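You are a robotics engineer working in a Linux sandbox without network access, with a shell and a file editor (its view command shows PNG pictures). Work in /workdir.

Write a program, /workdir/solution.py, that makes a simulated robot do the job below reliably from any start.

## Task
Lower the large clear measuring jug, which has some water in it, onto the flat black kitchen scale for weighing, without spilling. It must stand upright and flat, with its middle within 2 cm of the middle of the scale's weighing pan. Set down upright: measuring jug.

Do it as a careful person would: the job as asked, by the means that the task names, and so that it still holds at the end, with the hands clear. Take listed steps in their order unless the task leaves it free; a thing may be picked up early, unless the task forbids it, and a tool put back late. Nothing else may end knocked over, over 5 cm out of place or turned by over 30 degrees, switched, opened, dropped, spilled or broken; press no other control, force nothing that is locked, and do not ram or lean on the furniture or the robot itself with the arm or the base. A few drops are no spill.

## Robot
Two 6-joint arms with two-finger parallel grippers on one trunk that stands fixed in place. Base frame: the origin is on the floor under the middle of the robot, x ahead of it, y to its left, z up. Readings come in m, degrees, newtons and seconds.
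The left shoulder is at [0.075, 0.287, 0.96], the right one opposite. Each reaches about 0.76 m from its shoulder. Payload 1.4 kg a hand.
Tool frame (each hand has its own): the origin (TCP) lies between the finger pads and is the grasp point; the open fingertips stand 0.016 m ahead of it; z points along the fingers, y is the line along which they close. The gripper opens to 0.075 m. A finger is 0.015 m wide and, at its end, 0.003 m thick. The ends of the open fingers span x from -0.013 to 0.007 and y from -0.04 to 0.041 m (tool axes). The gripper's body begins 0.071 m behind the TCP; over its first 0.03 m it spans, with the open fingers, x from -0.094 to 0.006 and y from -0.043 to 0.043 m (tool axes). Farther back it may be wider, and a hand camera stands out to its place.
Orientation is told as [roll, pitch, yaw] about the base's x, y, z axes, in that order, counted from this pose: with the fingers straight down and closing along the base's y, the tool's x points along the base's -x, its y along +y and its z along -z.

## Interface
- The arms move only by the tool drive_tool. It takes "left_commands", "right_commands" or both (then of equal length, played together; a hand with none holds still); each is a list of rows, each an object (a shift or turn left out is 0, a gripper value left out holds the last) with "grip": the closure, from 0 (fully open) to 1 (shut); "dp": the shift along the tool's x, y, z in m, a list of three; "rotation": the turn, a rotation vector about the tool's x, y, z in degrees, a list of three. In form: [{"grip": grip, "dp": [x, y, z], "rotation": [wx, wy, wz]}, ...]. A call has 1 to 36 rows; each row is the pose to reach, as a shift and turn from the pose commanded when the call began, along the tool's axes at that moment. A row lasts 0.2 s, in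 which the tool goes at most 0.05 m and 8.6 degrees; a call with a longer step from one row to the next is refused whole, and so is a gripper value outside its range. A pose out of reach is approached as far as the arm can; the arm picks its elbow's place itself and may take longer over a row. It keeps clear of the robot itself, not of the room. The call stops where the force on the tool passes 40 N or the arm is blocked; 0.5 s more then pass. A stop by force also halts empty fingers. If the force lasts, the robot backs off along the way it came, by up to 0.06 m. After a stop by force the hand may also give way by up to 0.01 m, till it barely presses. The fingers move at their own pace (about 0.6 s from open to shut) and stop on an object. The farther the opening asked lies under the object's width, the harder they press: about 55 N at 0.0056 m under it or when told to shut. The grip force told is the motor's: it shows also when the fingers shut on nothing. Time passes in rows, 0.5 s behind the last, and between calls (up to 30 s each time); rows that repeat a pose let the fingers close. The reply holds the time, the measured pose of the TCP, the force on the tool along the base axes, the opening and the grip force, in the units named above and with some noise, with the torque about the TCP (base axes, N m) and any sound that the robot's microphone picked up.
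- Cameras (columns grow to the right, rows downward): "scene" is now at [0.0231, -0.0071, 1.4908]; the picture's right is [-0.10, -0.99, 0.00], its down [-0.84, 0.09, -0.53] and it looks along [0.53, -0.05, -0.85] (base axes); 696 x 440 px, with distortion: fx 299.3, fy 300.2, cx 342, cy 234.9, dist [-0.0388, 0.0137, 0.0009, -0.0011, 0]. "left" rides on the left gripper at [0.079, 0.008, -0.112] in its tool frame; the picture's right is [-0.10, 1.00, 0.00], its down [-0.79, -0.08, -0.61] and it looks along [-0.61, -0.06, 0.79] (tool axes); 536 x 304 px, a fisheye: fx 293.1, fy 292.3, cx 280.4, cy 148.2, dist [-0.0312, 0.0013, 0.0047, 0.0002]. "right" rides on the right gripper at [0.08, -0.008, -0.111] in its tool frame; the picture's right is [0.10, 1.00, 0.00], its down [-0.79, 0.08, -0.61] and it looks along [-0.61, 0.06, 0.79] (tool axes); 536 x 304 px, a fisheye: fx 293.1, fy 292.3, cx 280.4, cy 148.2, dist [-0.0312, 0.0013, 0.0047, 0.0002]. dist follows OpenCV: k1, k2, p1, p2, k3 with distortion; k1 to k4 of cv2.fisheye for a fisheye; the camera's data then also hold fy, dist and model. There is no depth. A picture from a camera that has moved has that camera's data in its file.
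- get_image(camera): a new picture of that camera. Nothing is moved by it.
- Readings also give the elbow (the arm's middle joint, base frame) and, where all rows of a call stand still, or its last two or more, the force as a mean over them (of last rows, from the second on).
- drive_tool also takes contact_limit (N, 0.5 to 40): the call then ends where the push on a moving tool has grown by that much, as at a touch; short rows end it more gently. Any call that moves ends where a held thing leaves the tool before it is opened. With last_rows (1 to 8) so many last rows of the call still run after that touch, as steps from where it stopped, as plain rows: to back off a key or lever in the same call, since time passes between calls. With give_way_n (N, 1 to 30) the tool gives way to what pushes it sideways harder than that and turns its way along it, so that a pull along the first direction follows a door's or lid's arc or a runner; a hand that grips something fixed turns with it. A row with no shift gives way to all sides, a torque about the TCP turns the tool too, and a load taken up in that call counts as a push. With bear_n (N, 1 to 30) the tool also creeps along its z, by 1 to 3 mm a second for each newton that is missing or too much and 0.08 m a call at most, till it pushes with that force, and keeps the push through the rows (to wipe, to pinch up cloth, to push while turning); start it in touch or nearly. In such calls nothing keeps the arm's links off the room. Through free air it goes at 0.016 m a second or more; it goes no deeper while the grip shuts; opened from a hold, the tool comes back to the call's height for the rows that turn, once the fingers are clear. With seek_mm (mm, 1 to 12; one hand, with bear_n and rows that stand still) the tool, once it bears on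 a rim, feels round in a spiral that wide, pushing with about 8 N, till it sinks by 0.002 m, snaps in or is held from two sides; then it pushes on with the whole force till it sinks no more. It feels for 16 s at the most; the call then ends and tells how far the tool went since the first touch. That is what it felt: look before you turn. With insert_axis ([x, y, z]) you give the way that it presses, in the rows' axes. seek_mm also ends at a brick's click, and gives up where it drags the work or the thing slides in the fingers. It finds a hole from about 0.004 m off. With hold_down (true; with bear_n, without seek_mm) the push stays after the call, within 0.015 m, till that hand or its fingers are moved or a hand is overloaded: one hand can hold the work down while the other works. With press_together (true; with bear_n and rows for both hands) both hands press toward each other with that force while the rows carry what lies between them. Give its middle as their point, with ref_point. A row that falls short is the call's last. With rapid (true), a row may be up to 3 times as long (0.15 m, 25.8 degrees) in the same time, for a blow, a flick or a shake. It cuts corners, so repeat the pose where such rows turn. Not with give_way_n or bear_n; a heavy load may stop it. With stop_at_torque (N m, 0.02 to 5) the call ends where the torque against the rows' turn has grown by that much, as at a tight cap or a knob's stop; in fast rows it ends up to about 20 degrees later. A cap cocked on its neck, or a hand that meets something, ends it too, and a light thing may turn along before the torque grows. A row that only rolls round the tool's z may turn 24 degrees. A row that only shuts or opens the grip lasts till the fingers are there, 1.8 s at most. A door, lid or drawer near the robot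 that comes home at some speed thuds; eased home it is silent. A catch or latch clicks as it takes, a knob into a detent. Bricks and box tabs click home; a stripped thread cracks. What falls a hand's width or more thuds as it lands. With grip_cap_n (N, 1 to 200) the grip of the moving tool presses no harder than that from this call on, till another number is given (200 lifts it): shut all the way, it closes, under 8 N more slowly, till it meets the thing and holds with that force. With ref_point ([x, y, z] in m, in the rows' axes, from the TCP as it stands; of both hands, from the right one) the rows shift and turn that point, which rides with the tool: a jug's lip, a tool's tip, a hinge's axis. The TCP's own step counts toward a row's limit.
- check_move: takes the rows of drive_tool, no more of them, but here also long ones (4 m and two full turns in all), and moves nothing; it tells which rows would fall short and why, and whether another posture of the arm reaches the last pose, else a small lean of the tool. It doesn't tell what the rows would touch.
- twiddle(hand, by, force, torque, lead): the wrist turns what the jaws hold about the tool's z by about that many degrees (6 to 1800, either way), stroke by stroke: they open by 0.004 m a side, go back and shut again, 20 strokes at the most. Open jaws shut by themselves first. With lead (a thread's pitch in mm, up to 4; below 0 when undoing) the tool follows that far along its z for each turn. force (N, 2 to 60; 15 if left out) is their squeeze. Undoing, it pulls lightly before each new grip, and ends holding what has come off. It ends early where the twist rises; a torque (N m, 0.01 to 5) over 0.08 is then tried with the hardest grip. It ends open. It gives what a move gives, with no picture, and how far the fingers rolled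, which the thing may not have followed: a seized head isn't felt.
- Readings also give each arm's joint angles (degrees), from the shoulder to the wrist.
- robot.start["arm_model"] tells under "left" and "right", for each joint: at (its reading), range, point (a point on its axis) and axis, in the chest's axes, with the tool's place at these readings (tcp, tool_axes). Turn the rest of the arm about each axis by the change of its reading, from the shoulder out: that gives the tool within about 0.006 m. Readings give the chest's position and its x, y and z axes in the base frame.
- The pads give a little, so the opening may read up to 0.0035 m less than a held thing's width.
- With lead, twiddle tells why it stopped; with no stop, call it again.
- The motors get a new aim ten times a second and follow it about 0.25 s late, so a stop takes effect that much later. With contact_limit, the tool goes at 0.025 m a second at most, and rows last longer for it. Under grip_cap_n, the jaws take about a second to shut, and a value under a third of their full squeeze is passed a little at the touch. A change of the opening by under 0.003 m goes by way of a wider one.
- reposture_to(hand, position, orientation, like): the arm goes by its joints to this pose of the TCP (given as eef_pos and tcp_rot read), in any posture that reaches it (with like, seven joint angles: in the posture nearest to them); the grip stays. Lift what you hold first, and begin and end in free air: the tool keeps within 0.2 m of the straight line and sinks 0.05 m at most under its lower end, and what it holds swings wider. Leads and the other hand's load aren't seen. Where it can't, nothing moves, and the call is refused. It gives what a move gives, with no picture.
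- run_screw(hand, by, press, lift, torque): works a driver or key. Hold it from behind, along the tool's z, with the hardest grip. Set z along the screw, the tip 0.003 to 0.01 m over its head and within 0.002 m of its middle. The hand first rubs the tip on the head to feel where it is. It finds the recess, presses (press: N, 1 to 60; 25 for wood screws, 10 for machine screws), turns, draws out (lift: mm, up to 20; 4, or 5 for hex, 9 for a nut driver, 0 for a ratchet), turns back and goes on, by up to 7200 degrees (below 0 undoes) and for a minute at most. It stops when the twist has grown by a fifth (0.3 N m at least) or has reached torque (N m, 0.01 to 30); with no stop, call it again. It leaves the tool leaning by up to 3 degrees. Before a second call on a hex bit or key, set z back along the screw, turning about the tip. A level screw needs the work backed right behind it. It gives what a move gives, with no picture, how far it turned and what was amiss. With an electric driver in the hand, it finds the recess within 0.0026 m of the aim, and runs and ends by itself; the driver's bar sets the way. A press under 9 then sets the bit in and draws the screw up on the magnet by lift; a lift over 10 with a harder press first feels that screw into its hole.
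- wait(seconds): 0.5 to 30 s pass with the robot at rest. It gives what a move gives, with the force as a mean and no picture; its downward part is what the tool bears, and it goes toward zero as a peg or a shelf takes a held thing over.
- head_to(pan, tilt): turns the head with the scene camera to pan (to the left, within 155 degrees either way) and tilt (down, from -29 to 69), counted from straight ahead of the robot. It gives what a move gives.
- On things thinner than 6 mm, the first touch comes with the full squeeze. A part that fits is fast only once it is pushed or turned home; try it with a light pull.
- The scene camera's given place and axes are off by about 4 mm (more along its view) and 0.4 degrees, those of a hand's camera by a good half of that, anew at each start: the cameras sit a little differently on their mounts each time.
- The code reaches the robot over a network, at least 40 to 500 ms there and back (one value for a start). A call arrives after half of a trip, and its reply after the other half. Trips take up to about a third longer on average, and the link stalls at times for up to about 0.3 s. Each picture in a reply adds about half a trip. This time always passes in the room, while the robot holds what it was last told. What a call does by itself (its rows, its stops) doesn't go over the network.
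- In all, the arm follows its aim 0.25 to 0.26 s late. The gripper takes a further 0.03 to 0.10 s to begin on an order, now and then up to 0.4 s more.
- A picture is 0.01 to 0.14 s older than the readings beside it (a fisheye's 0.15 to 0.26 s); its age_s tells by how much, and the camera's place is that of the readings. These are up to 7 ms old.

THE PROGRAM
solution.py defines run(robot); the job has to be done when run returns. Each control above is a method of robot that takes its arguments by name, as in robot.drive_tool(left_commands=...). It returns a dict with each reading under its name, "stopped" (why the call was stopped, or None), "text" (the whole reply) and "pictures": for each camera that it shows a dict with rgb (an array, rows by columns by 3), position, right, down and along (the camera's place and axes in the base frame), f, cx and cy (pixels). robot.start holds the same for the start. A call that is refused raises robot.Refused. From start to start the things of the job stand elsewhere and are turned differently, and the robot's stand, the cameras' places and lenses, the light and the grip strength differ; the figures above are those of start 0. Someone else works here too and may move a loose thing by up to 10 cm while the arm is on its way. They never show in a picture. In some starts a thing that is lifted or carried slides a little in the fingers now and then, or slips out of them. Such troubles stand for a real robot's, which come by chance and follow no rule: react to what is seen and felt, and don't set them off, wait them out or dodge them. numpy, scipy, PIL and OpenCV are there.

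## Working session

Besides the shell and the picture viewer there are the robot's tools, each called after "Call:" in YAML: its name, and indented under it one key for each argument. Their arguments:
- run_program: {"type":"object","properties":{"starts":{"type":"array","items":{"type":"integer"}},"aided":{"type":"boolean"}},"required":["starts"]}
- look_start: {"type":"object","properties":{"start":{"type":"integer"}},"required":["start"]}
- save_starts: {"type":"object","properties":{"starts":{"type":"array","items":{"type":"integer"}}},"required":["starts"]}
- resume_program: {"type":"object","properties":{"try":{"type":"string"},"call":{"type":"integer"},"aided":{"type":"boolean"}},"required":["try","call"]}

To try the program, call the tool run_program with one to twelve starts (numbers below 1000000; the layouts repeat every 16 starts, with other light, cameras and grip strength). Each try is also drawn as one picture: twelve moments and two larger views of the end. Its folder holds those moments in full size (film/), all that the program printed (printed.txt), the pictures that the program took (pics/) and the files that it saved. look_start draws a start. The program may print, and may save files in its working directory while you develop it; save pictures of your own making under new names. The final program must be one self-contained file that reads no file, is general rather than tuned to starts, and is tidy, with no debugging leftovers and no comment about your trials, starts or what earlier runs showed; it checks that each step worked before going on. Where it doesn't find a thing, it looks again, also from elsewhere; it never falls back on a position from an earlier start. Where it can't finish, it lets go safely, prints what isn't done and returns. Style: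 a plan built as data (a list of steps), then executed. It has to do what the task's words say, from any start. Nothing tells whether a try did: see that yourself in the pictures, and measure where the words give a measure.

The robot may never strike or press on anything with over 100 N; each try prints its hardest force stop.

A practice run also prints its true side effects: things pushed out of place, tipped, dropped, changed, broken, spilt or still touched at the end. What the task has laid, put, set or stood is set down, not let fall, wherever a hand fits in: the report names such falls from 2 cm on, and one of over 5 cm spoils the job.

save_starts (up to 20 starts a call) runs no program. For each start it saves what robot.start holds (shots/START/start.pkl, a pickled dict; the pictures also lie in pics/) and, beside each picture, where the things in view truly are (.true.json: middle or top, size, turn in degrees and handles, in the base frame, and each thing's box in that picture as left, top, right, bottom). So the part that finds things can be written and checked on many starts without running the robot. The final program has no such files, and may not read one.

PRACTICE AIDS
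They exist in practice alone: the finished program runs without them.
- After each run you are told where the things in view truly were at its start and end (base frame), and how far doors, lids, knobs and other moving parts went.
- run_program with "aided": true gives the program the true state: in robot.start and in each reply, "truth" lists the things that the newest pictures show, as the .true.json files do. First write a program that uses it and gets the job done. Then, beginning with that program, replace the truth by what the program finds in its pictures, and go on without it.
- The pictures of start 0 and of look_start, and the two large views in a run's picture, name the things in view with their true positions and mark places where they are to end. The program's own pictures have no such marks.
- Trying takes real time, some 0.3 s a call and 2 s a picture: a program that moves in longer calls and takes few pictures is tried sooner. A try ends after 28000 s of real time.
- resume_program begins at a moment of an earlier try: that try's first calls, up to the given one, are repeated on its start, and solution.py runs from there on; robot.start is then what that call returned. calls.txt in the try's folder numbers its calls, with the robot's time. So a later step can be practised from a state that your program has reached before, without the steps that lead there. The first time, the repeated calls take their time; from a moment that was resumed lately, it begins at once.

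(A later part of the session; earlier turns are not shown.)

```bash
cd /workdir && wc -l solution.py && ls runs | tail -15 && cat solution.py
```

```text
954 solution.py
028_start47
028_start48
028_start5
029_start196
029_start197
029_start198
029_start199
029_start200
029_start201
029_start202
029_start203
029_start204
029_start205
029_start206
029_start207
"""Stand the measuring jug on the middle of the kitchen scale's pan.

The head camera finds jug and scale by fitting their outlines to its picture.
The right hand puts one finger through the handle and pinches it from the side,
so that the pads' faces, not their friction, keep the jug level. It carries the
jug just high enough to clear the scale and lowers it onto the pan.
"""

from collections import namedtuple
from contextlib import suppress

import cv2
import numpy as np
from scipy.spatial.transform import Rotation

UP = np.array([0.0, 0.0, 1.0])
TABLE_Z = 0.78
WORK_AREA = ((0.34, 0.92), (-0.62, 0.50))

# The jug's frame: origin in the middle of its foot, x toward the handle, z up.
JUG_HEIGHT = 0.145
FOOT_RADIUS = 0.0488
RIM_RADIUS = 0.0583
SPOUT_LENGTH = 0.0115
WATER_LEVEL = 0.042
WATER_RADIUS = 0.052
HANDLE_HALF_WIDTH = 0.0118
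HANDLE_HALF_THICKNESS = 0.0055
HANDLE_SPINE = np.array(
    [(x, 0, 0.134) for x in (0.063, 0.068, 0.072)]
    + [(0.077 + 0.019 * np.sin(a), 0, 0.115 + 0.019 * np.cos(a)) for a in np.linspace(0, np.pi / 2, 5)]
    + list(np.linspace((0.0958, 0, 0.108), (0.0935, 0, 0.038), 11)))
NUMBERED_MARKS = (0.0345, 0.0652, 0.094, 0.1208)  # heights of the red graduation
PLAIN_MARKS = (0.018, 0.050, 0.0795, 0.1075)
JUG_MIDDLES = np.array([(0, 0, 0), (0.0135, 0, 0)])  # of the body alone, and of the body with its handle

# The scale's frame: origin in the middle of its underside, x away from the display.
SCALE_HALF = np.array([0.110, 0.085])
SCALE_HEIGHT = 0.018
PAN_MIDDLE = np.array([0.018, 0.0, SCALE_HEIGHT])

# ---------------------------------------------------------------- geometry

def unit(v):
    return v / (np.linalg.norm(v, axis=-1, keepdims=True) + 1e-12)


def wrap(degrees):
    return (degrees + 180) % 360 - 180


def turn(rotation_vector):
    return Rotation.from_rotvec(rotation_vector, degrees=True).as_matrix()


def turn_of(matrix):
    return Rotation.from_matrix(matrix).as_rotvec(degrees=True)


def yaw_turn(degrees):
    return turn(np.multiply.outer(degrees, UP))


def grid(*axes):
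    return np.stack(np.meshgrid(*axes, indexing="ij"), -1).reshape(-1, len(axes))


class Pose:
    """A rigid pose, or a batch of them along the first axis."""

    def __init__(self, position, axes=np.eye(3)):
        self.position = np.array(position, float)
        self.axes = np.array(axes, float)

    def __matmul__(self, other):
        return Pose(self.at(other.position), self.axes @ other.axes)

    def __getitem__(self, index):
        return Pose(self.position[index], self.axes[index])

    def at(self, point):
        return self.position + np.einsum("...ij,...j->...i", self.axes, point)

    def inverse(self):
        return Pose(-np.einsum("...ji,...j->...i", self.axes, self.position), np.swapaxes(self.axes, -1, -2))

    def shifted(self, shift):
        return Pose(self.position + shift, self.axes)

    def toward(self, other, share):
        return Pose(self.position + share * (other.position - self.position),
                    turn(share * turn_of(other.axes @ self.axes.T)) @ self.axes)

    def distance(self, other):
        return np.linalg.norm(other.position - self.position, axis=-1)

    def angle(self, other):
        return np.linalg.norm(turn_of(other.axes @ self.axes.T), axis=-1)

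    @property
    def yaw(self):
        return np.degrees(np.arctan2(self.axes[1, 0], self.axes[0, 0]))

    @property
    def tilt(self):
        return np.degrees(np.arccos(np.clip(self.axes[2, 2], -1, 1)))


def standing(places, z):
    """Upright poses at height z from rows of (x, y, yaw)."""
    places = np.asarray(places, float)
    return Pose(places * [1, 1, 0] + np.multiply.outer(z, UP), yaw_turn(places[..., 2]))


def place_of(pose):
    return np.array([*pose.position[:2], pose.yaw])


def tool_pose(position, roll_pitch_yaw):
    return Pose(position, Rotation.from_euler("xyz", roll_pitch_yaw, degrees=True).as_matrix() * [-1, 1, -1])


def pointing(position, heading, dip):
    """A tool pose whose fingers point along a heading, dipped under the horizontal."""
    return tool_pose(position, [0, dip - 90, heading])


def maximise(score, guess, spread, rounds=12, samples=160):
    """Cross-entropy search; score maps rows of parameters to numbers."""
    random = np.random.default_rng(0)
    mean, covariance = np.array(guess, float), np.diag(np.square(spread))
    for _ in range(rounds):
        rows = random.multivariate_normal(mean, covariance, samples)
        steps = rows[np.argsort(-score(rows))[:samples // 8]] - mean
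        covariance = 0.25 * covariance + 0.75 * steps.T @ steps / len(steps)
        mean = mean + steps.mean(0)
    return mean, float(score(mean[None])[0])


# ---------------------------------------------------------------- vision

# An edge that runs anticlockwise round a thing as the camera sees it, with the darker side within.
# A clear one bounds clear plastic, which darkens a light backdrop but lightens a dark one.
Curve = namedtuple("Curve", "points clear faint", defaults=(True, False))


class View:
    """One picture with its camera model."""

    def __init__(self, picture):
        self.rgb = np.asarray(picture["rgb"], np.float32)
        self.position = np.array(picture["position"], float)
        self.axes = np.array([picture[name] for name in ("right", "down", "along")], float)
        self.focal = np.array([picture["f"], picture.get("fy", picture["f"])])
        self.centre = np.array([picture["cx"], picture["cy"]])
        self.distortion = np.array(picture.get("dist", np.zeros(5)), float)
        self.fisheye = picture.get("model") == "fisheye"
        self.grey = self.rgb.mean(2)
        self.visible = np.ones_like(self.grey)
        self.backdrop = np.ones_like(self.grey)
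        self._maps = {}

    def project(self, points):
        x, y, z = np.moveaxis((points - self.position) @ self.axes.T, -1, 0)
        k = self.distortion
        if self.fisheye:
            radius = np.hypot(x, y) + 1e-9
            angle = np.arctan2(radius, z)
            gain = angle * np.polyval([*k[3::-1], 1], angle ** 2) / radius
            u, v = x * gain, y * gain
        else:
            x, y = x / np.maximum(z, 0.05), y / np.maximum(z, 0.05)
            square = x * x + y * y
            gain = np.polyval([k[4], k[1], k[0], 1], square)
            u = x * gain + 2 * k[2] * x * y + k[3] * (square + 2 * x * x)
            v = y * gain + 2 * k[3] * x * y + k[2] * (square + 2 * y * y)
        return np.stack([u, v], -1) * self.focal + self.centre

    def pixels(self, poses, points):
        """Where points of a thing appear, for each of a batch of its poses."""
        return self.project(poses.position[:, None] + points @ np.swapaxes(poses.axes, -1, -2))

    @staticmethod
    def sample(image, pixels):
        return cv2.remap(image, pixels.astype(np.float32), None, cv2.INTER_LINEAR)

    def paint(self, image, solid, value, border=1):
        hull = cv2.convexHull(np.round(self.project(solid)).astype(np.int32))
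        cv2.fillConvexPoly(image, hull, value)
        cv2.polylines(image, [hull], True, 0, border)

    def hide_gripper(self, tool, gap):
        """Leave out what the gripper covers in its own camera's picture."""
        tip = grid((-0.007, 0.007), (0, 0.003), (0.016,))
        root = grid((-0.06, 0.007), (0, 0.033), (-0.058,))
        finger = np.vstack([tip, root]) + [0, gap / 2, 0]
        body = grid((-0.094, 0.006), (-0.05, 0.05), (-0.1, -0.06))
        for solid in (finger, finger * [1, -1, 1], body):
            self.paint(self.visible, tool.at(solid), 0, border=8)

    def mark_scale(self, scale):
        """Note where the black scale is the backdrop."""
        self.paint(self.backdrop, scale.at(grid(*np.outer(SCALE_HALF, (-1, 1)), (0.005, SCALE_HEIGHT))), -1, border=4)
        self._maps.clear()

    def edges(self, blur, clear, faint):
        """Gradients toward the inside of things, scaled by the local contrast.

        On the table that is the darker, less red side. On the black scale only brightness tells.
        With faint, strong edges on the table count for little: a single clear wall never makes them.
        """
        if (blur, clear, faint) not in self._maps:
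            log_rgb = np.log(cv2.GaussianBlur(self.rgb, (0, 0), blur) + 12)

            def gradient(mix, floor, faint):
                down, right = np.gradient(log_rgb @ np.float32(mix) * blur / floor)
                energy = 1 + cv2.GaussianBlur(right ** 2 + down ** 2, (0, 0), 2 * blur)[..., None]
                return np.dstack([right, down]) / (energy / 2 if faint else np.sqrt(energy))

            darker, greener = ((-0.6, -0.4, 0), 0.02), ((-1, 0.8, 0.2), 0.011)
            on_table = gradient(*darker, faint) + gradient(*greener, faint)
            on_scale = gradient(*darker, False) * (-1.5 if clear else 1.5)
            backdrop = (self.backdrop * self.visible)[..., None]
            self._maps[blur, clear, faint] = np.float32(on_table * (backdrop > 0) + on_scale * (backdrop < 0))
        return self._maps[blur, clear, faint]

    def red_print(self, blur):
        """Up to 1 on small things that are redder than their surroundings."""
        if blur not in self._maps:
            red = np.log(cv2.GaussianBlur(self.rgb, (0, 0), 0.7) + 12) @ np.float32([1, -1.7, 0.7])
            red = np.maximum(red - cv2.GaussianBlur(red, (0, 0), 12) - 0.04, 0) * self.visible
            self._maps[blur] = np.tanh(cv2.GaussianBlur(red, (0, 0), blur) * blur / 0.25)
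        return self._maps[blur]

    def match(self, poses, outline, blur):
        """Mean edge strength along the curves of an outline, for each of a batch of poses."""
        strengths = []
        for curve in outline:
            pixels = self.pixels(poses, curve.points)
            along, middles = unit(np.diff(pixels, axis=1)), (pixels[:, 1:] + pixels[:, :-1]) / 2
            edge = self.sample(self.edges(blur, curve.clear, curve.faint), middles)
            strengths.append(edge[..., 0] * along[..., 1] - edge[..., 1] * along[..., 0])
        return np.hstack(strengths).mean(1)


def ring(angle, radius, z):
    return np.stack(np.broadcast_arrays(radius * np.cos(angle), radius * np.sin(angle), z), -1)


def wall_radius(z):
    return FOOT_RADIUS + (RIM_RADIUS - FOOT_RADIUS) * z / JUG_HEIGHT


def outlook(eye):
    """The bearing of each eye from the jug's axis, and how far round the wall it sees to either side."""
    graze = np.arccos(np.clip(wall_radius(eye[:, 2:]) / np.hypot(eye[:, :1], eye[:, 1:2]), -1, 1))
    return np.arctan2(eye[:, 1:2], eye[:, :1]), graze


def water(eye):
    bearing, graze = outlook(eye)
    sweep = np.linspace(-1, 1, 19)
    near, far = ring(np.array([bearing + graze * sweep, bearing + np.pi + (np.pi - graze) * sweep]),
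                     WATER_RADIUS, WATER_LEVEL)
    return [Curve(near, clear=False), Curve(far)]


def foot(eye):
    bearing, graze = outlook(eye)
    return [Curve(ring(bearing + graze * np.linspace(-1, 1, 17), FOOT_RADIUS, 0.002))]


def walls(eye):
    bearing, graze = outlook(eye)
    heights = np.linspace(0.004, JUG_HEIGHT - 0.01, 19)
    return [Curve(ring(bearing + side * graze, wall_radius(heights), heights)[:, ::side]) for side in (1, -1)]


def rim(eye):
    bearing, graze = outlook(eye)
    sweep = np.linspace(-1, 1, 19)
    arcs = np.array([bearing + np.pi + (np.pi - graze) * sweep, bearing - graze * sweep])
    spout = SPOUT_LENGTH * np.exp(-((arcs % (2 * np.pi) - np.pi) / 0.3) ** 2)
    return [Curve(arc, faint=True) for arc in ring(arcs, RIM_RADIUS + spout, JUG_HEIGHT)]


def handle(eye):
    """The two edges of the handle, a bent bar of oval section."""
    across = np.array([0.0, 1.0, 0.0])
    face = np.cross(unit(np.gradient(HANDLE_SPINE, axis=0)), across)
    ray = eye[:, None] - HANDLE_SPINE
    mix = unit(np.stack([HANDLE_HALF_WIDTH * (ray * face).sum(-1), -HANDLE_HALF_THICKNESS * ray[..., 1]], -1))
    edge = HANDLE_HALF_WIDTH * mix[..., :1] * across + HANDLE_HALF_THICKNESS * mix[..., 1:] * face
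    return [Curve((HANDLE_SPINE + edge)[:, ::-1], faint=True), Curve(HANDLE_SPINE - edge, faint=True)]


BODY = (water, foot, walls, rim)
PROFILE = (foot, walls, rim, handle)


def jug_match(view, jugs, blur, parts):
    """How well a batch of jug poses explains the picture, going by these parts of the jug."""
    eye = jugs.inverse().at(view.position)
    return view.match(jugs, [curve for part in parts for curve in part(eye)], blur)


def marks_match(view, jugs, blur):
    """How red the picture is where a batch of jug poses puts the graduation."""
    ticks = np.r_[-113:-96:2, -92:-80:2.2]
    degrees, z = np.vstack([grid(ticks, NUMBERED_MARKS), grid(ticks[:5], PLAIN_MARKS)]).T
    marks = ring(np.radians(degrees), wall_radius(z) + 0.001, z)
    return view.sample(view.red_print(blur), view.pixels(jugs, marks)).mean(1)


def best_apart(rows, scores, count, apart):
    """The best rows whose first two columns lie apart from each other."""
    chosen = []
    while len(chosen) < count and len(rows):
        chosen.append(rows[np.argmax(scores)])
        keep = np.linalg.norm(rows[:, :2] - chosen[-1][:2], axis=1) > apart
        rows, scores = rows[keep], scores[keep]
    return chosen


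def in_chunks(score, rows):
    return np.concatenate([score(rows[i:i + 4000]) for i in range(0, len(rows), 4000)])


def work_area(step):
    return grid(*(np.arange(low, high, step) for low, high in WORK_AREA), (0,))


def find_jug(view, resting):
    """The jug's pose in a head picture, or None; resting gives the poses in which it rests at given places."""
    def score(blur, parts=BODY + (handle,)):
        return lambda places: jug_match(view, resting(places), blur, parts)

    places = work_area(0.006)
    seeds = best_apart(places, in_chunks(score(2, BODY), places), 6, 0.01)
    place, body = max((maximise(score(1, BODY), seed, [0.003, 0.003, 0], 6) for seed in seeds),
                      key=lambda fit: fit[1])
    places = place + grid((0,), (0,), np.arange(-180, 180, 1.0))
    place, _ = maximise(score(1), places[np.argmax(score(1)(places))], [0.001, 0.001, 2])
    body, bar = (score(1, parts)(place[None])[0] for parts in (BODY, [handle]))
    return resting(place) if body > 0.8 and bar > 0.35 else None


def follow_jug(view, expected, aloft=False):
    """The jug's pose in a head picture if it is near the expected one, else None; the handle may be hidden.

    One picture cannot tell nearer from lower. For a jug that is held aloft, most of the difference is put down
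    to its height, as the arm bends under it and it slides downward in the fingers.
    """
    outward = unit((expected.position - view.position) * [1, 1, 0])
    ways = np.array([np.cross(UP, outward), (0.35 * outward + 0.8 * UP) if aloft else outward])
< truncated lines 373-647 >
... jug as the hand camera sees it, in terms of the arm's readings
        self.grip = self.final_yaw = None
        self.gripped = self.in_hand = None  # the jug in the tool's frame: when gripped, and when last seen
        self.in_handle = self.holding = self.done = False

    # ---- looking

    def picture(self, camera):
        return View(self.robot.get_image(camera=camera)["pictures"][camera])

    def sight(self, expected, slack):
        view = self.picture(self.arm.side)
        view.hide_gripper(self.arm.pose, self.arm.gap)
        return sight_jug(view, self.arm.pose, expected, slack)

    def sight_standing(self, slack):
        seen = self.sight(self.sighted, slack) or self.sight(self.sighted, 1.5 * slack)
        if seen is None:
            raise Setback("the hand camera does not see the jug where it should be")
        self.confirm_jug()
        self.sighted = seen

    def glance(self, expected, aloft=False):
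        """Keep up with the scale, and give the jug's pose if the head camera sees it near the expected one."""
        view = self.picture("scene")
        moved = follow_scale(view, self.scale)
        if moved is not None:
            self.scale = moved
            self.final_yaw = self.best_yaw(self.grip.dip)[0]
        view.mark_scale(self.scale)
        return follow_jug(view, expected, aloft)

    def confirm_jug(self):
        seen = self.glance(self.jug)
        if seen is None or seen.distance(self.jug) > 0.008:
            raise Setback("the jug is no longer where it was")

    def check_hold(self):
        """Feel that the jug is still held, and see where it is. Short of the scale, a slide calls for a new grip."""
        if self.arm.gap < HANDLE_GAPS[0]:
            raise Setback("the jug is slipping out of the fingers")
        unslid = self.arm.pose @ self.gripped
        seen = self.glance(unslid, aloft=True)
        if seen is not None:
            self.jug, self.in_hand = seen, self.arm.pose.inverse() @ seen
        if seen is None or seen.distance(unslid) > (0.04 if self.over_scale(seen.position) > 0 else 0.022):
            raise Setback("the jug has slid too far in the fingers")

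    # ---- reckoning

    def over_scale(self, points):
        """How far points lie within the scale's outline; below 0 outside it."""
        beyond = np.abs(self.scale.inverse().at(points)[..., :2]) - SCALE_HALF
        return -np.linalg.norm(np.maximum(beyond, 0), axis=-1) - np.minimum(beyond.max(-1), 0)

    def off_scale(self, points):
        """The level direction in which points get away from the scale soonest."""
        falls = [self.over_scale(points) - self.over_scale(points + step) for step in 1e-4 * np.eye(3)]
        return unit(np.stack(falls, -1))

    def resting(self, places):
        """How the jug rests at rows of (x, y, yaw): on the table, on the scale, or aslant on the scale's edge."""
        feet = places * [1, 1, 0]
        depth = self.over_scale(feet)
        slope = SCALE_HEIGHT / (FOOT_RADIUS + np.abs(depth)) * ((-FOOT_RADIUS < depth) & (depth <= 0))
        upright = standing(places, TABLE_Z + SCALE_HEIGHT * (depth > 0) + FOOT_RADIUS * slope)
        lean = turn(np.cross(UP, self.off_scale(feet)) * np.degrees(np.arcsin(slope))[..., None])
        return Pose(upright.position, lean @ upright.axes)

    def on_pan(self, yaw):
        return Pose(self.scale.at(PAN_MIDDLE), yaw_turn(yaw)) @ Pose(-JUG_MIDDLES.mean(0))

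    def hand_for(self, jug, height):
        """The hand's pose that holds the jug upright at this place, its foot that high over the table."""
        return standing(place_of(jug), TABLE_Z + height) @ self.in_hand.inverse()

    def best_yaw(self, dip):
        """The jug's turn on the pan that suits the arm best, with the leeway that it leaves."""
        yaws = self.jug.yaw + np.arange(-30, 41, 10)
        loaded = Grip(dip - 4, 0).pose().shifted([0, 0.015, 0.07])
        leeways = np.array([self.arm.leeway(self.on_pan(yaw) @ loaded) for yaw in yaws])
        best = np.argmax(np.minimum(leeways, 10) - 0.05 * np.abs(wrap(yaws - EASY_YAW)))
        return yaws[best], leeways[best]

    # ---- steps

    def stand_back(self):
        """From whatever state: stand the jug down, leave its handle and take both hands out of the way."""
        if self.holding:
            self.put_aside()
        if self.in_handle:
            self.let_go()
        homeward = self.arm.command.toward(PARKED[self.arm.side], 0.15)
        climb = TABLE_Z + SAFE_HEIGHT - homeward.position[2]
        if climb > 0:
            self.arm.move(homeward.shifted(climb * UP), rest=0)
        for arm in (self.arm, self.idle_arm):
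            if arm.command.distance(PARKED[arm.side]) > 0.01:
                arm.move(PARKED[arm.side])

    def survey(self):
        """Find scale and jug in one picture, so that the camera's own error cancels between them."""
        for pan, tilt in HEAD_ANGLES:
            self.robot.head_to(pan=pan, tilt=tilt)
            view = self.picture("scene")
            scale = find_scale(view, self.scale)
            if scale is None:
                continue
            self.scale = scale
            view.mark_scale(scale)
            self.jug = find_jug(view, self.resting)
            if self.jug is not None:
                misses = np.linalg.norm(self.jug.at(JUG_MIDDLES) - self.scale.at(PAN_MIDDLE), axis=1)
                self.done = misses.max() < CENTRED
                return
        raise Setback("the jug and the scale are not both in sight")

    def choose_grip(self):
        """Take a grip that reaches the jug with the camera off the table, and the pan too, or else nearly.

        Shallow grips hold less well, and in steep ones the fingers' roots brush the handle's top.
        """
        placings = {dip: self.best_yaw(dip) for dip in {grip.dip for grip in GRIPS}}

        def merit(grip):
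            pick, place = self.arm.leeway(self.jug @ grip.pose(0.035)), placings[grip.dip][1]
            reach = min(10, pick + 5, max(place, 0)) + 0.2 * np.clip(place, -15, 0)
            clearance = (self.jug @ grip.pose()).at(CAMERA_CORNER)[2] - TABLE_Z
            steepness = 0.2 * abs(grip.dip - 16) + max(grip.dip - 23 - 600 * grip.short, 0)
            return reach + 1500 * min(clearance - 0.011, 0) - 500 * grip.short - steepness

        self.grip = max(GRIPS, key=merit)
        self.final_yaw = placings[self.grip.dip][0]
        if self.arm.leeway(self.jug @ self.grip.pose(), margins=0) < 0:
            raise Setback("the jug's handle is out of reach")

    def approach(self):
        self.arm.set_gap(Arm.OPEN)
        above = pointing([0.11, -0.075, SAFE_HEIGHT], 90, self.grip.dip + 10)
        for station in (above, above.toward(LOOK, 0.5), LOOK):
            self.confirm_jug()
            self.arm.move(self.jug @ station, speed=0.15)
        self.sighted = self.jug
        self.sight_standing(FIRST_SLACK)
        self.arm.set_gap(ENTRY_GAP)
        self.arm.move(self.sighted @ self.grip.pose(0.035), speed=0.06, rest=2)

    def enter_handle(self):
        for _ in range(4):
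            self.sight_standing(NEAR_SLACK)
            entry = self.sighted @ self.grip.pose(0.031)
            miss = (self.arm.pose.position - entry.position) @ self.sighted.axes
            if np.all(np.abs(miss) < (0.004, 0.01, 0.005)):
                break
            self.arm.settle(entry, speed=0.03)
        else:
            raise Setback("the fingers do not line up with the handle")
        self.in_handle = True
        self.arm.steer(self.sighted @ self.grip.pose(0.012), speed=0.03)
        self.arm.settle(self.sighted @ self.grip.pose(), speed=0.02)
        self.sight_standing(GRIP_SLACK)
        miss = (self.sighted.inverse() @ self.arm.pose).position - self.grip.pose().position
        if np.any(np.abs(miss) > (0.009, 0.006, 0.012)):
            raise Setback("the handle is not between the pads")

    def pinch_handle(self):
        self.arm.set_gap(0.008, rows=5)
        self.arm.set_gap(0)
        if not HANDLE_GAPS[0] < self.arm.gap < HANDLE_GAPS[1]:
            raise Setback("the fingers did not shut on the handle")
        self.jug = self.glance(self.jug) or self.jug
        self.gripped = self.in_hand = self.arm.pose.inverse() @ self.jug
        self.holding = True

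    def hoist(self):
        """Take the weight bit by bit, righting the jug as it rises; past the arm's safe lead, finish in one go."""
        start = self.arm.pose
        level = self.hand_for(start @ self.in_hand, SCALE_HEIGHT)
        for _ in range(24):
            lack = level.position[2] - self.arm.pose.position[2]
            if SCALE_HEIGHT - lack > CLEAR_HEIGHT:
                return
            if self.arm.gap < HANDLE_GAPS[0]:
                break
            target = level.toward(start, np.clip((lack - 0.008) / max(level.distance(start), 0.01), 0, 1))
            target.position[2] = level.position[2] + CARRY_HEIGHT - SCALE_HEIGHT
            headroom = self.arm.headroom
            self.arm.steer(target, rise=min(headroom, 0.008) if headroom > 0.002 else 0.025,
                           overshoot=0.3 if headroom < 0.014 else 0, speed=0.025, spin=8, rest=0)
        raise Setback("the jug does not come up")

    def lift(self):
        self.hoist()
        self.check_hold()

    def carry(self):
        """Go in short stretches, looking after each, and pass the scale's edge only when high enough."""
        for _ in range(24):
            here = standing(place_of(self.jug), TABLE_Z + SCALE_HEIGHT)
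            goal = self.on_pan(self.final_yaw) @ Pose(-LANDING_SHIFT)
            if here.distance(goal) < 0.004:
                return
            ahead = here.toward(goal, min(1, 0.05 / here.distance(goal)))
            past_edge = self.over_scale(here.position) > FOOT_RADIUS / 2
            at_edge = not past_edge and self.over_scale(ahead.position) > -FOOT_RADIUS - 0.015
            if at_edge and self.jug.position[2] < TABLE_Z + CLEAR_HEIGHT - 0.002:
                self.lift()
            else:
                self.arm.steer(self.hand_for(ahead, CLEAR_HEIGHT if past_edge else CARRY_HEIGHT),
                               rise=min(0.006, self.arm.headroom), speed=0.05, spin=12)
                self.check_hold()
        raise Setback("the jug does not get over the pan")

    def lower(self):
        """Sink to what is under the jug, then ease the arm until it bears none of the weight."""
        jug = self.arm.pose @ self.in_hand
        target = self.hand_for(jug, SCALE_HEIGHT * (self.over_scale(jug.position) > 0))
        loaded = self.arm.lead[2]
        for _ in range(12):
            drop = self.arm.pose.position[2] - target.position[2]
            if drop < 0.003 or self.arm.lead[2] < max(loaded - 0.025, 0.005):
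                break
            self.arm.steer(target.shifted((drop - 0.008) * UP), speed=0.02, spin=8, rest=0)
        for _ in range(14):
            share = min(1, 0.015 / max(self.arm.lead[2], 1e-3))
            self.arm.move(self.arm.command.toward(self.arm.pose.shifted(-0.003 * UP), share), speed=0.025, rest=0)
            if share == 1 and self.arm.lead[2] < 0.003:
                self.holding = False
                return
        raise Setback("the jug does not come to rest")

    def seat(self):
        """Loosen the pinch and sink while the jug yields, so that one that hangs askew comes down without rocking."""
        self.arm.set_gap(0, rows=2, squeeze=5)
        sink = 0.022
        for _ in range(8):
            height = self.arm.pose.position[2]
            self.arm.move(self.arm.command.shifted(-sink * UP), speed=0.012)
            sink = height - self.arm.pose.position[2]
            if sink < 0.0015:
                self.arm.move(self.arm.pose.shifted(-0.004 * UP), speed=0.03)
                return
        raise Setback("the hand keeps sinking")

    def leave_edge(self):
        """Bring the held jug wholly over the table or wholly over the scale, whichever is nearer."""
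        for _ in range(8):
            jug = self.arm.pose @ self.in_hand
            depth = self.over_scale(jug.position)
            if not -FOOT_RADIUS - 0.012 < depth < FOOT_RADIUS / 2:
                return
            ways = ring(np.arange(16) * np.pi / 8, 0.025, 0)
            way = ways[np.argmax(np.sign(depth) * self.over_scale(jug.position + ways))]
            self.hoist()
            self.arm.steer(self.hand_for(jug.shifted(way), CARRY_HEIGHT), rise=0.006, speed=0.04, spin=12)

    def put_aside(self):
        """Stand the jug down where it is, unless it has left the fingers."""
        if self.arm.gap > EMPTY_GAP:
            with suppress(Setback):
                self.leave_edge()
            self.lower()
            self.seat()
        self.holding = False

    def let_go(self):
        if self.arm.gap < EMPTY_GAP:
            self.arm.set_gap(0.004)
        elif self.arm.gap < 0.02:
            self.arm.set_gap(0.016, rows=4)
            self.arm.set_gap(ENTRY_GAP)
            if self.arm.gap < 0.02:
                raise Setback("the fingers do not open")
        backward = -unit(self.arm.pose.axes[:, 2] * [1, 1, 0])
        self.arm.move(self.arm.pose.shifted(0.035 * (backward + ENTRY_SLOPE * UP)), speed=0.04, rest=0)
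        self.in_handle = False
        self.arm.move(self.arm.command.shifted(0.03 * backward + 0.02 * UP) @ Pose(np.zeros(3), turn([0, 8, 0])),
                      speed=0.08, rest=0)

    def verify(self):
        self.survey()
        if not self.done:
            raise Setback("the jug is not on the middle of the pan")


Step = namedtuple("Step", "purpose action")

PLAN = [
    Step("clear the head camera's view", Job.stand_back),
    Step("find the scale and the jug", Job.survey),
    Step("choose the grip", Job.choose_grip),
    Step("bring the hand up to the handle", Job.approach),
    Step("put a finger through the handle", Job.enter_handle),
    Step("pinch the handle", Job.pinch_handle),
    Step("lift the jug", Job.lift),
    Step("carry the jug over the pan", Job.carry),
    Step("lower the jug onto the pan", Job.lower),
    Step("seat the jug flat", Job.seat),
    Step("let go of the handle", Job.let_go),
    Step("take the hands clear", Job.stand_back),
    Step("check that the jug stands on the middle of the pan", Job.verify),
]


def execute(job, plan):
    """Take the steps in their order until the job is done or one of them fails."""
    for step in plan:
        try:
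            step.action(job)
        except (Setback, job.robot.Refused) as trouble:
            print(f"Could not {step.purpose}: {trouble}")
            return
        if job.done:
            return


def run(robot):
    job = Job(robot)
    for _ in range(ATTEMPTS):
        execute(job, PLAN)
        if job.done:
            print("Done: the jug stands on the middle of the scale's pan.")
            return
    execute(job, [Step("let go and stand back", Job.stand_back)])
    print("Not done: the jug is not seen standing on the middle of the scale's pan.")
```

```bash
cd /workdir && sed -n 370,650p solution.py
```

```text
    def jugs(rows):
        return tool @ Pose(rows[:, :3], turn(rows[:, 3:])) @ tool.inverse() @ expected

    def score(blur):
        def rate(rows):
            poses, surprise = jugs(rows), ((rows / slack) ** 2).sum(1)
            return jug_match(view, poses, blur, PROFILE) + marks_match(view, poses, blur) - 0.012 * surprise
        return rate

    rows = np.random.default_rng(0).normal(0, slack, (8000, 6))
    fits = []
    for row in rows[np.argsort(-in_chunks(score(3), rows))[:3]]:
        for blur, share in ((3, 0.4), (2, 0.25), (1.2, 0.15)):
            row, value = maximise(score(blur), row, share * slack, samples=240)
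        fits.append((value, row))
    row = max(fits, key=lambda fit: fit[0])[1]
    jug = jugs(row[None])
    marks, bar = marks_match(view, jug, 1.2)[0], jug_match(view, jug, 1.2, [handle])[0]
    bar /= max(view.sample(view.visible, view.pixels(jug, HANDLE_SPINE)).mean(), 0.3)
    return jug[0] if marks > 0.09 and bar > 0.35 else None


def scale_match(view, scales, blur):
    """How well a batch of scale poses explains the picture: far sides show their top edge, near ones their foot.

    The farthest side counts least, as the jug may stand in front of it.
    """
    eye = scales.inverse().at(view.position)
    strengths, weights = [], []
    for outward in np.array([(1, 0), (0, 1), (-1, 0), (0, -1)]):
        along = np.array([-outward[1], outward[0]])
        edge = outward * (SCALE_HALF - (0.005, 0.0035)) + np.outer(np.linspace(-1, 1, 13), along * (SCALE_HALF - 0.02))
        facing = unit(eye[:, :2] - outward * SCALE_HALF) @ outward
        z = np.where(facing > 0, 0.008, SCALE_HEIGHT - 0.003)[:, None]
        side = Curve(np.stack(np.broadcast_arrays(edge[:, 0], edge[:, 1], z), -1), clear=False)
        strengths.append(view.match(scales, [side], blur))
        weights.append(1 + np.clip(facing, -0.75, 0.3))
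    return np.average(strengths, axis=0, weights=weights)


def fit_scale(view, yaws):
    """The (x, y, yaw) of the dark slab on the table that looks most like the scale, and how well it matches."""
    def score(blur):
        return lambda places: scale_match(view, standing(places, TABLE_Z), blur)

    places = work_area(0.012)
    probes = view.pixels(standing(places, TABLE_Z), ring(np.arange(12) * np.pi / 6, 0.065, SCALE_HEIGHT))
    around = np.percentile(view.sample(view.grey, probes), 35, axis=1)
    dark = places[(around > 0) & (around < 0.6 * np.median(around))]
    if not len(dark):
        return None, 0.0
    places = (dark[:, None] + grid((0,), (0,), yaws)).reshape(-1, 3)
    seeds = best_apart(places, in_chunks(score(3), places), 3, 0.03)
    place, _ = max((maximise(score(2), seed, [0.006, 0.006, 4], 8) for seed in seeds), key=lambda fit: fit[1])
    return maximise(score(1), place, [0.002, 0.002, 1])


def find_scale(view, before):
    """The scale's pose in a head picture that shows all of it, or None.

    Its front is told by its greenish display, unless it still lies much as it did before.
    """
    place, quality = fit_scale(view, np.arange(-90, 90, 7.5))
    if quality < 1.7:
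        return None
    both_ways = standing([place, place + [0, 0, 180]], TABLE_Z)
    if before is not None and before.angle(both_ways).min() < 30:
        return both_ways[np.argmin(before.angle(both_ways))]
    display = grid(np.linspace(-0.095, -0.08, 4), np.linspace(-0.027, 0.027, 9), (SCALE_HEIGHT,))
    colours = np.median(view.sample(view.rgb, view.pixels(both_ways, display)), axis=1)
    return both_ways[np.argmax(colours @ [-2, 3, 0])]


def follow_scale(view, before):
    """The scale's new pose if a head picture, in which the hand may hide part of it, shows it moved; else None."""
    place, quality = fit_scale(view, before.yaw + np.arange(-30, 31, 7.5))
    unmoved = scale_match(view, standing([place_of(before)], TABLE_Z), 1)[0]
    return standing(place, TABLE_Z) if quality > max(unmoved + 0.35, 1.4) else None

# ---------------------------------------------------------------- arm

class Setback(Exception):
    """A step did not work out."""


class Arm:
    """One arm: where it is told to be, where it reads to be, and what it can reach."""

    OPEN = 0.075
    MAX_LEAD = 0.060  # a call that ends with the command farther ahead of the tool may count as blocked
    COMFORT = np.array([(10, 10), (8, 8), (0, 0), (25, 10), (22, 22), (22, 22), (22, 22)])  # degrees off joint ends

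    def __init__(self, robot, side):
        self.robot, self.side = robot, side
        self.readings = robot.start
        self.model = {name: np.array(value, float) for name, value in robot.start["arm_model"][side].items()}
        self.chest = Pose(robot.start["chest position"], np.transpose(robot.start["chest axes"]))
        self.command = self.pose

    @property
    def pose(self):
        return tool_pose(self.readings[f"{self.side}_eef_pos"], self.readings[f"{self.side}_tcp_rot"])

    @property
    def lead(self):
        """How far the command lies beyond the tool; the soft joints make that a measure of the load."""
        return self.command.position - self.pose.position

    @property
    def headroom(self):
        """How much farther the command may rise ahead of the tool."""
        return np.sqrt(max(self.MAX_LEAD ** 2 - self.lead[:2] @ self.lead[:2], 0)) - self.lead[2]

    @property
    def gap(self):
        return self.readings[f"{self.side}_finger_gap"]

    def _forward(self, angles):
        """The tool's pose at these joint angles, and its Jacobian."""
        link, axes, points = self.chest, [], []
        for axis, point, angle in zip(self.model["axis"], self.model["point"], angles - self.model["at"]):
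            axes.append(link.axes @ axis)
            points.append(link.at(point))
            rotation = turn(axis * angle)
            link = link @ Pose(point - rotation @ point, rotation)
        tool = link @ Pose(self.model["tcp"], self.model["tool_axes"].T)
        return tool, np.hstack([np.cross(axes, tool.position - points), axes]).T

    def leeway(self, target, margins=COMFORT):
        """Degrees that the tightest joint has to spare at this pose; below 0 where it is out of easy reach."""
        low, high = self.model["range"].T
        weights = np.array([1, 1, 1, 0.2, 0.2, 0.2])
        angles = (low + high) / 2
        for _ in range(40):
            tool, jacobian = self._forward(angles)
            error = weights * np.r_[target.position - tool.position, np.radians(turn_of(target.axes @ tool.axes.T))]
            if np.linalg.norm(error) < 5e-4:
                return (np.c_[angles - low, high - angles] - margins)[high > low].min()
            jacobian = weights[:, None] * jacobian
            step = np.degrees(jacobian.T @ np.linalg.solve(jacobian @ jacobian.T + 1e-4 * np.eye(6), error))
            angles = np.clip(angles + step * min(1, 20 / np.abs(step).max()), low, high)
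        return -90.0

    def _drive(self, rows, aim, **options):
        """Play rows that end at the aim; gives the reason if they were stopped.

        A stop moves the command to where the tool was then. A load has drawn it lower by the time it is read.
        """
        loaded, expected = self.lead[2] > 0.03, self.pose.shifted(aim.position - self.command.position)
        self.readings = self.robot.drive_tool(**{f"{self.side}_commands": rows}, **options)
        stopped = self.readings["stopped"]
        if not stopped and "out of reach" in self.readings["text"]:
            stopped = "the arm fell short of its aim"
        if stopped:
            aim = expected if loaded and "blocked" in stopped else self.pose
        self.command = aim
        return stopped

    def move(self, *path, speed=0.2, spin=35, rest=1):
        """Command the tool through the poses of a path (m/s, degrees/s), then hold still for some rows."""
        poses = [self.command]
        for goal in path:
            start = poses[-1]
            count = max(1, int(np.ceil(5 * max(start.distance(goal) / speed, start.angle(goal) / spin))))
            poses += [start.toward(goal, (i + 1) / count) for i in range(count)]
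        if any(self.leeway(pose, margins=0) < 0 for pose in poses[1:]):
            raise Setback("the way leads out of the arm's reach")
        poses = poses[1:] + poses[-1:] * rest
        for first in range(0, len(poses), 36):
            batch = poses[first:first + 36]
            steps = [self.command.inverse() @ pose for pose in batch]
            rows = [{"dp": step.position.tolist(), "rotation": turn_of(step.axes).tolist()} for step in steps]
            stopped = self._drive(rows, batch[-1])
            if stopped:
                raise Setback(stopped)

    def steer(self, target, rise=0.02, overshoot=0.0, **pace):
        """Shift the command by what the reading lacks to the target, which makes up for the sag of the joints.

        It goes up by rise at most. To break the joints' friction, the lead may briefly overshoot by a share.
        """
        now = self.pose
        shift = target.position - now.position
        shift[2] = min(shift[2], rise)
        command = Pose(self.command.position + shift, target.axes @ now.axes.T @ self.command.axes)
        if np.hypot(*self.lead[:2]) > 0.05 or not -0.035 < self.lead[2] < 0.09 or command.angle(target) > 20:
            raise Setback("the arm does not follow its command")
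        peak = [now.toward(command, 1 + overshoot)] * 2 if overshoot else []
        self.move(*peak, command, **pace)

    def settle(self, target, tolerance=0.002, attempts=3, **pace):
        for _ in range(attempts):
            if self.pose.distance(target) < tolerance:
                break
            self.steer(target, **pace)

    def set_gap(self, gap, rows=1, squeeze=200):
        """Open or close the fingers, spread over so many rows, with so many newtons at most."""
        for _ in range(3):
            closures = np.clip(1 - np.linspace(self.gap, gap, rows + 1)[1:] / self.OPEN, 0, 1)
            stopped = self._drive([{"grip": closure} for closure in closures.tolist()], self.command,
                                  grip_cap_n=squeeze)
            if not stopped:
                return
        raise Setback(stopped)


# ---------------------------------------------------------------- the job

PARKED = {"left": pointing([0.22, 0.45, 1.03], 0, 90), "right": pointing([0.34, -0.45, 1.03], 10, 55)}
HEAD_ANGLES = ((-3, 51), (-18, 56), (12, 48), (-3, 40), (-3, 64))
ATTEMPTS = 7
EASY_YAW = -88  # the handle to the right, where the arm has most room to take it again

# Heights of the jug's foot over the table.
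CLEAR_HEIGHT = SCALE_HEIGHT + 0.012
CARRY_HEIGHT = SCALE_HEIGHT + 0.020

LANDING_SHIFT = np.array([0, 0.004, 0])  # in the jug's frame: the arm straightens as the load comes off
CENTRED = 0.016  # the 2 cm allowed, less the head camera's error

# Openings of the fingers: to pass either side of the handle, shut on it, and shut on nothing.
ENTRY_GAP = 0.031
HANDLE_GAPS = (0.006, 0.014)
EMPTY_GAP = 0.002

ENTRY_SLOPE = 0.2  # the hand comes to the handle slightly from above
FINGER_FLARE = 42  # degrees between a finger's upper and lower edge
CAMERA_CORNER = np.array([0.103, -0.008, -0.122])  # in the tool's frame: the hand's lowest point
SAFE_HEIGHT = 0.195  # of the hand, to pass over the jug
LOOK = pointing([0.09, -0.075, 0.095], 90, 34)  # in the jug's frame: where the hand camera sees all of it

# Slack for sight_jug: at first sight, from nearby, and with the handle between the pads.
FIRST_SLACK = np.array([0.010, 0.010, 0.010, 3.5, 3.5, 3.5])
NEAR_SLACK = np.array([0.005, 0.005, 0.005, 2.0, 2.0, 2.0])
GRIP_SLACK = np.array([0.002, 0.003, 0.002, 1.5, 1.0, 1.5])


class Grip(namedtuple("Grip", "dip short")):
    """One finger through the handle and the other outside it: dipped by so many degrees, so far short of right in."""

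    def pose(self, back=0.0):
        """The hand in the jug's frame, that far back on its way in.

        The fingers widen upward, so the more they dip and the deeper they go, the lower they pass the handle's top.
        """
        height = 0.119 - (0.0235 - self.short) * np.tan(np.radians(FINGER_FLARE + self.dip)) + ENTRY_SLOPE * back
        return pointing([0.096, -0.003 - self.short - back, height], 90, self.dip)


GRIPS = [Grip(*row) for row in grid(range(10, 32, 3), (0, 0.003, 0.006, 0.008))]


class Job:
    """The steps of the job, and what the robot knows between them."""

    def __init__(self, robot):
        self.robot = robot
        self.arm, self.idle_arm = Arm(robot, "right"), Arm(robot, "left")
        self.scale = self.jug = None  # as the head camera sees them
        self.sighted = None  # the jug as the hand camera sees it, in terms of the arm's readings
        self.grip = self.final_yaw = None
        self.gripped = self.in_hand = None  # the jug in the tool's frame: when gripped, and when last seen
        self.in_handle = self.holding = self.done = False

    # ---- looking

    def picture(self, camera):
        return View(self.robot.get_image(camera=camera)["pictures"][camera])

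    def sight(self, expected, slack):
        view = self.picture(self.arm.side)
        view.hide_gripper(self.arm.pose, self.arm.gap)
        return sight_jug(view, self.arm.pose, expected, slack)

    def sight_standing(self, slack):
        seen = self.sight(self.sighted, slack) or self.sight(self.sighted, 1.5 * slack)
        if seen is None:
            raise Setback("the hand camera does not see the jug where it should be")
        self.confirm_jug()
        self.sighted = seen
```

```bash
cd /workdir && ls runs/029_start196 runs/029_start203
```

```text
runs/029_start196:
calls.txt
film
film.png
pics
printed.txt
solution.py

runs/029_start203:
calls.txt
film
film.png
pics
printed.txt
solution.py
```

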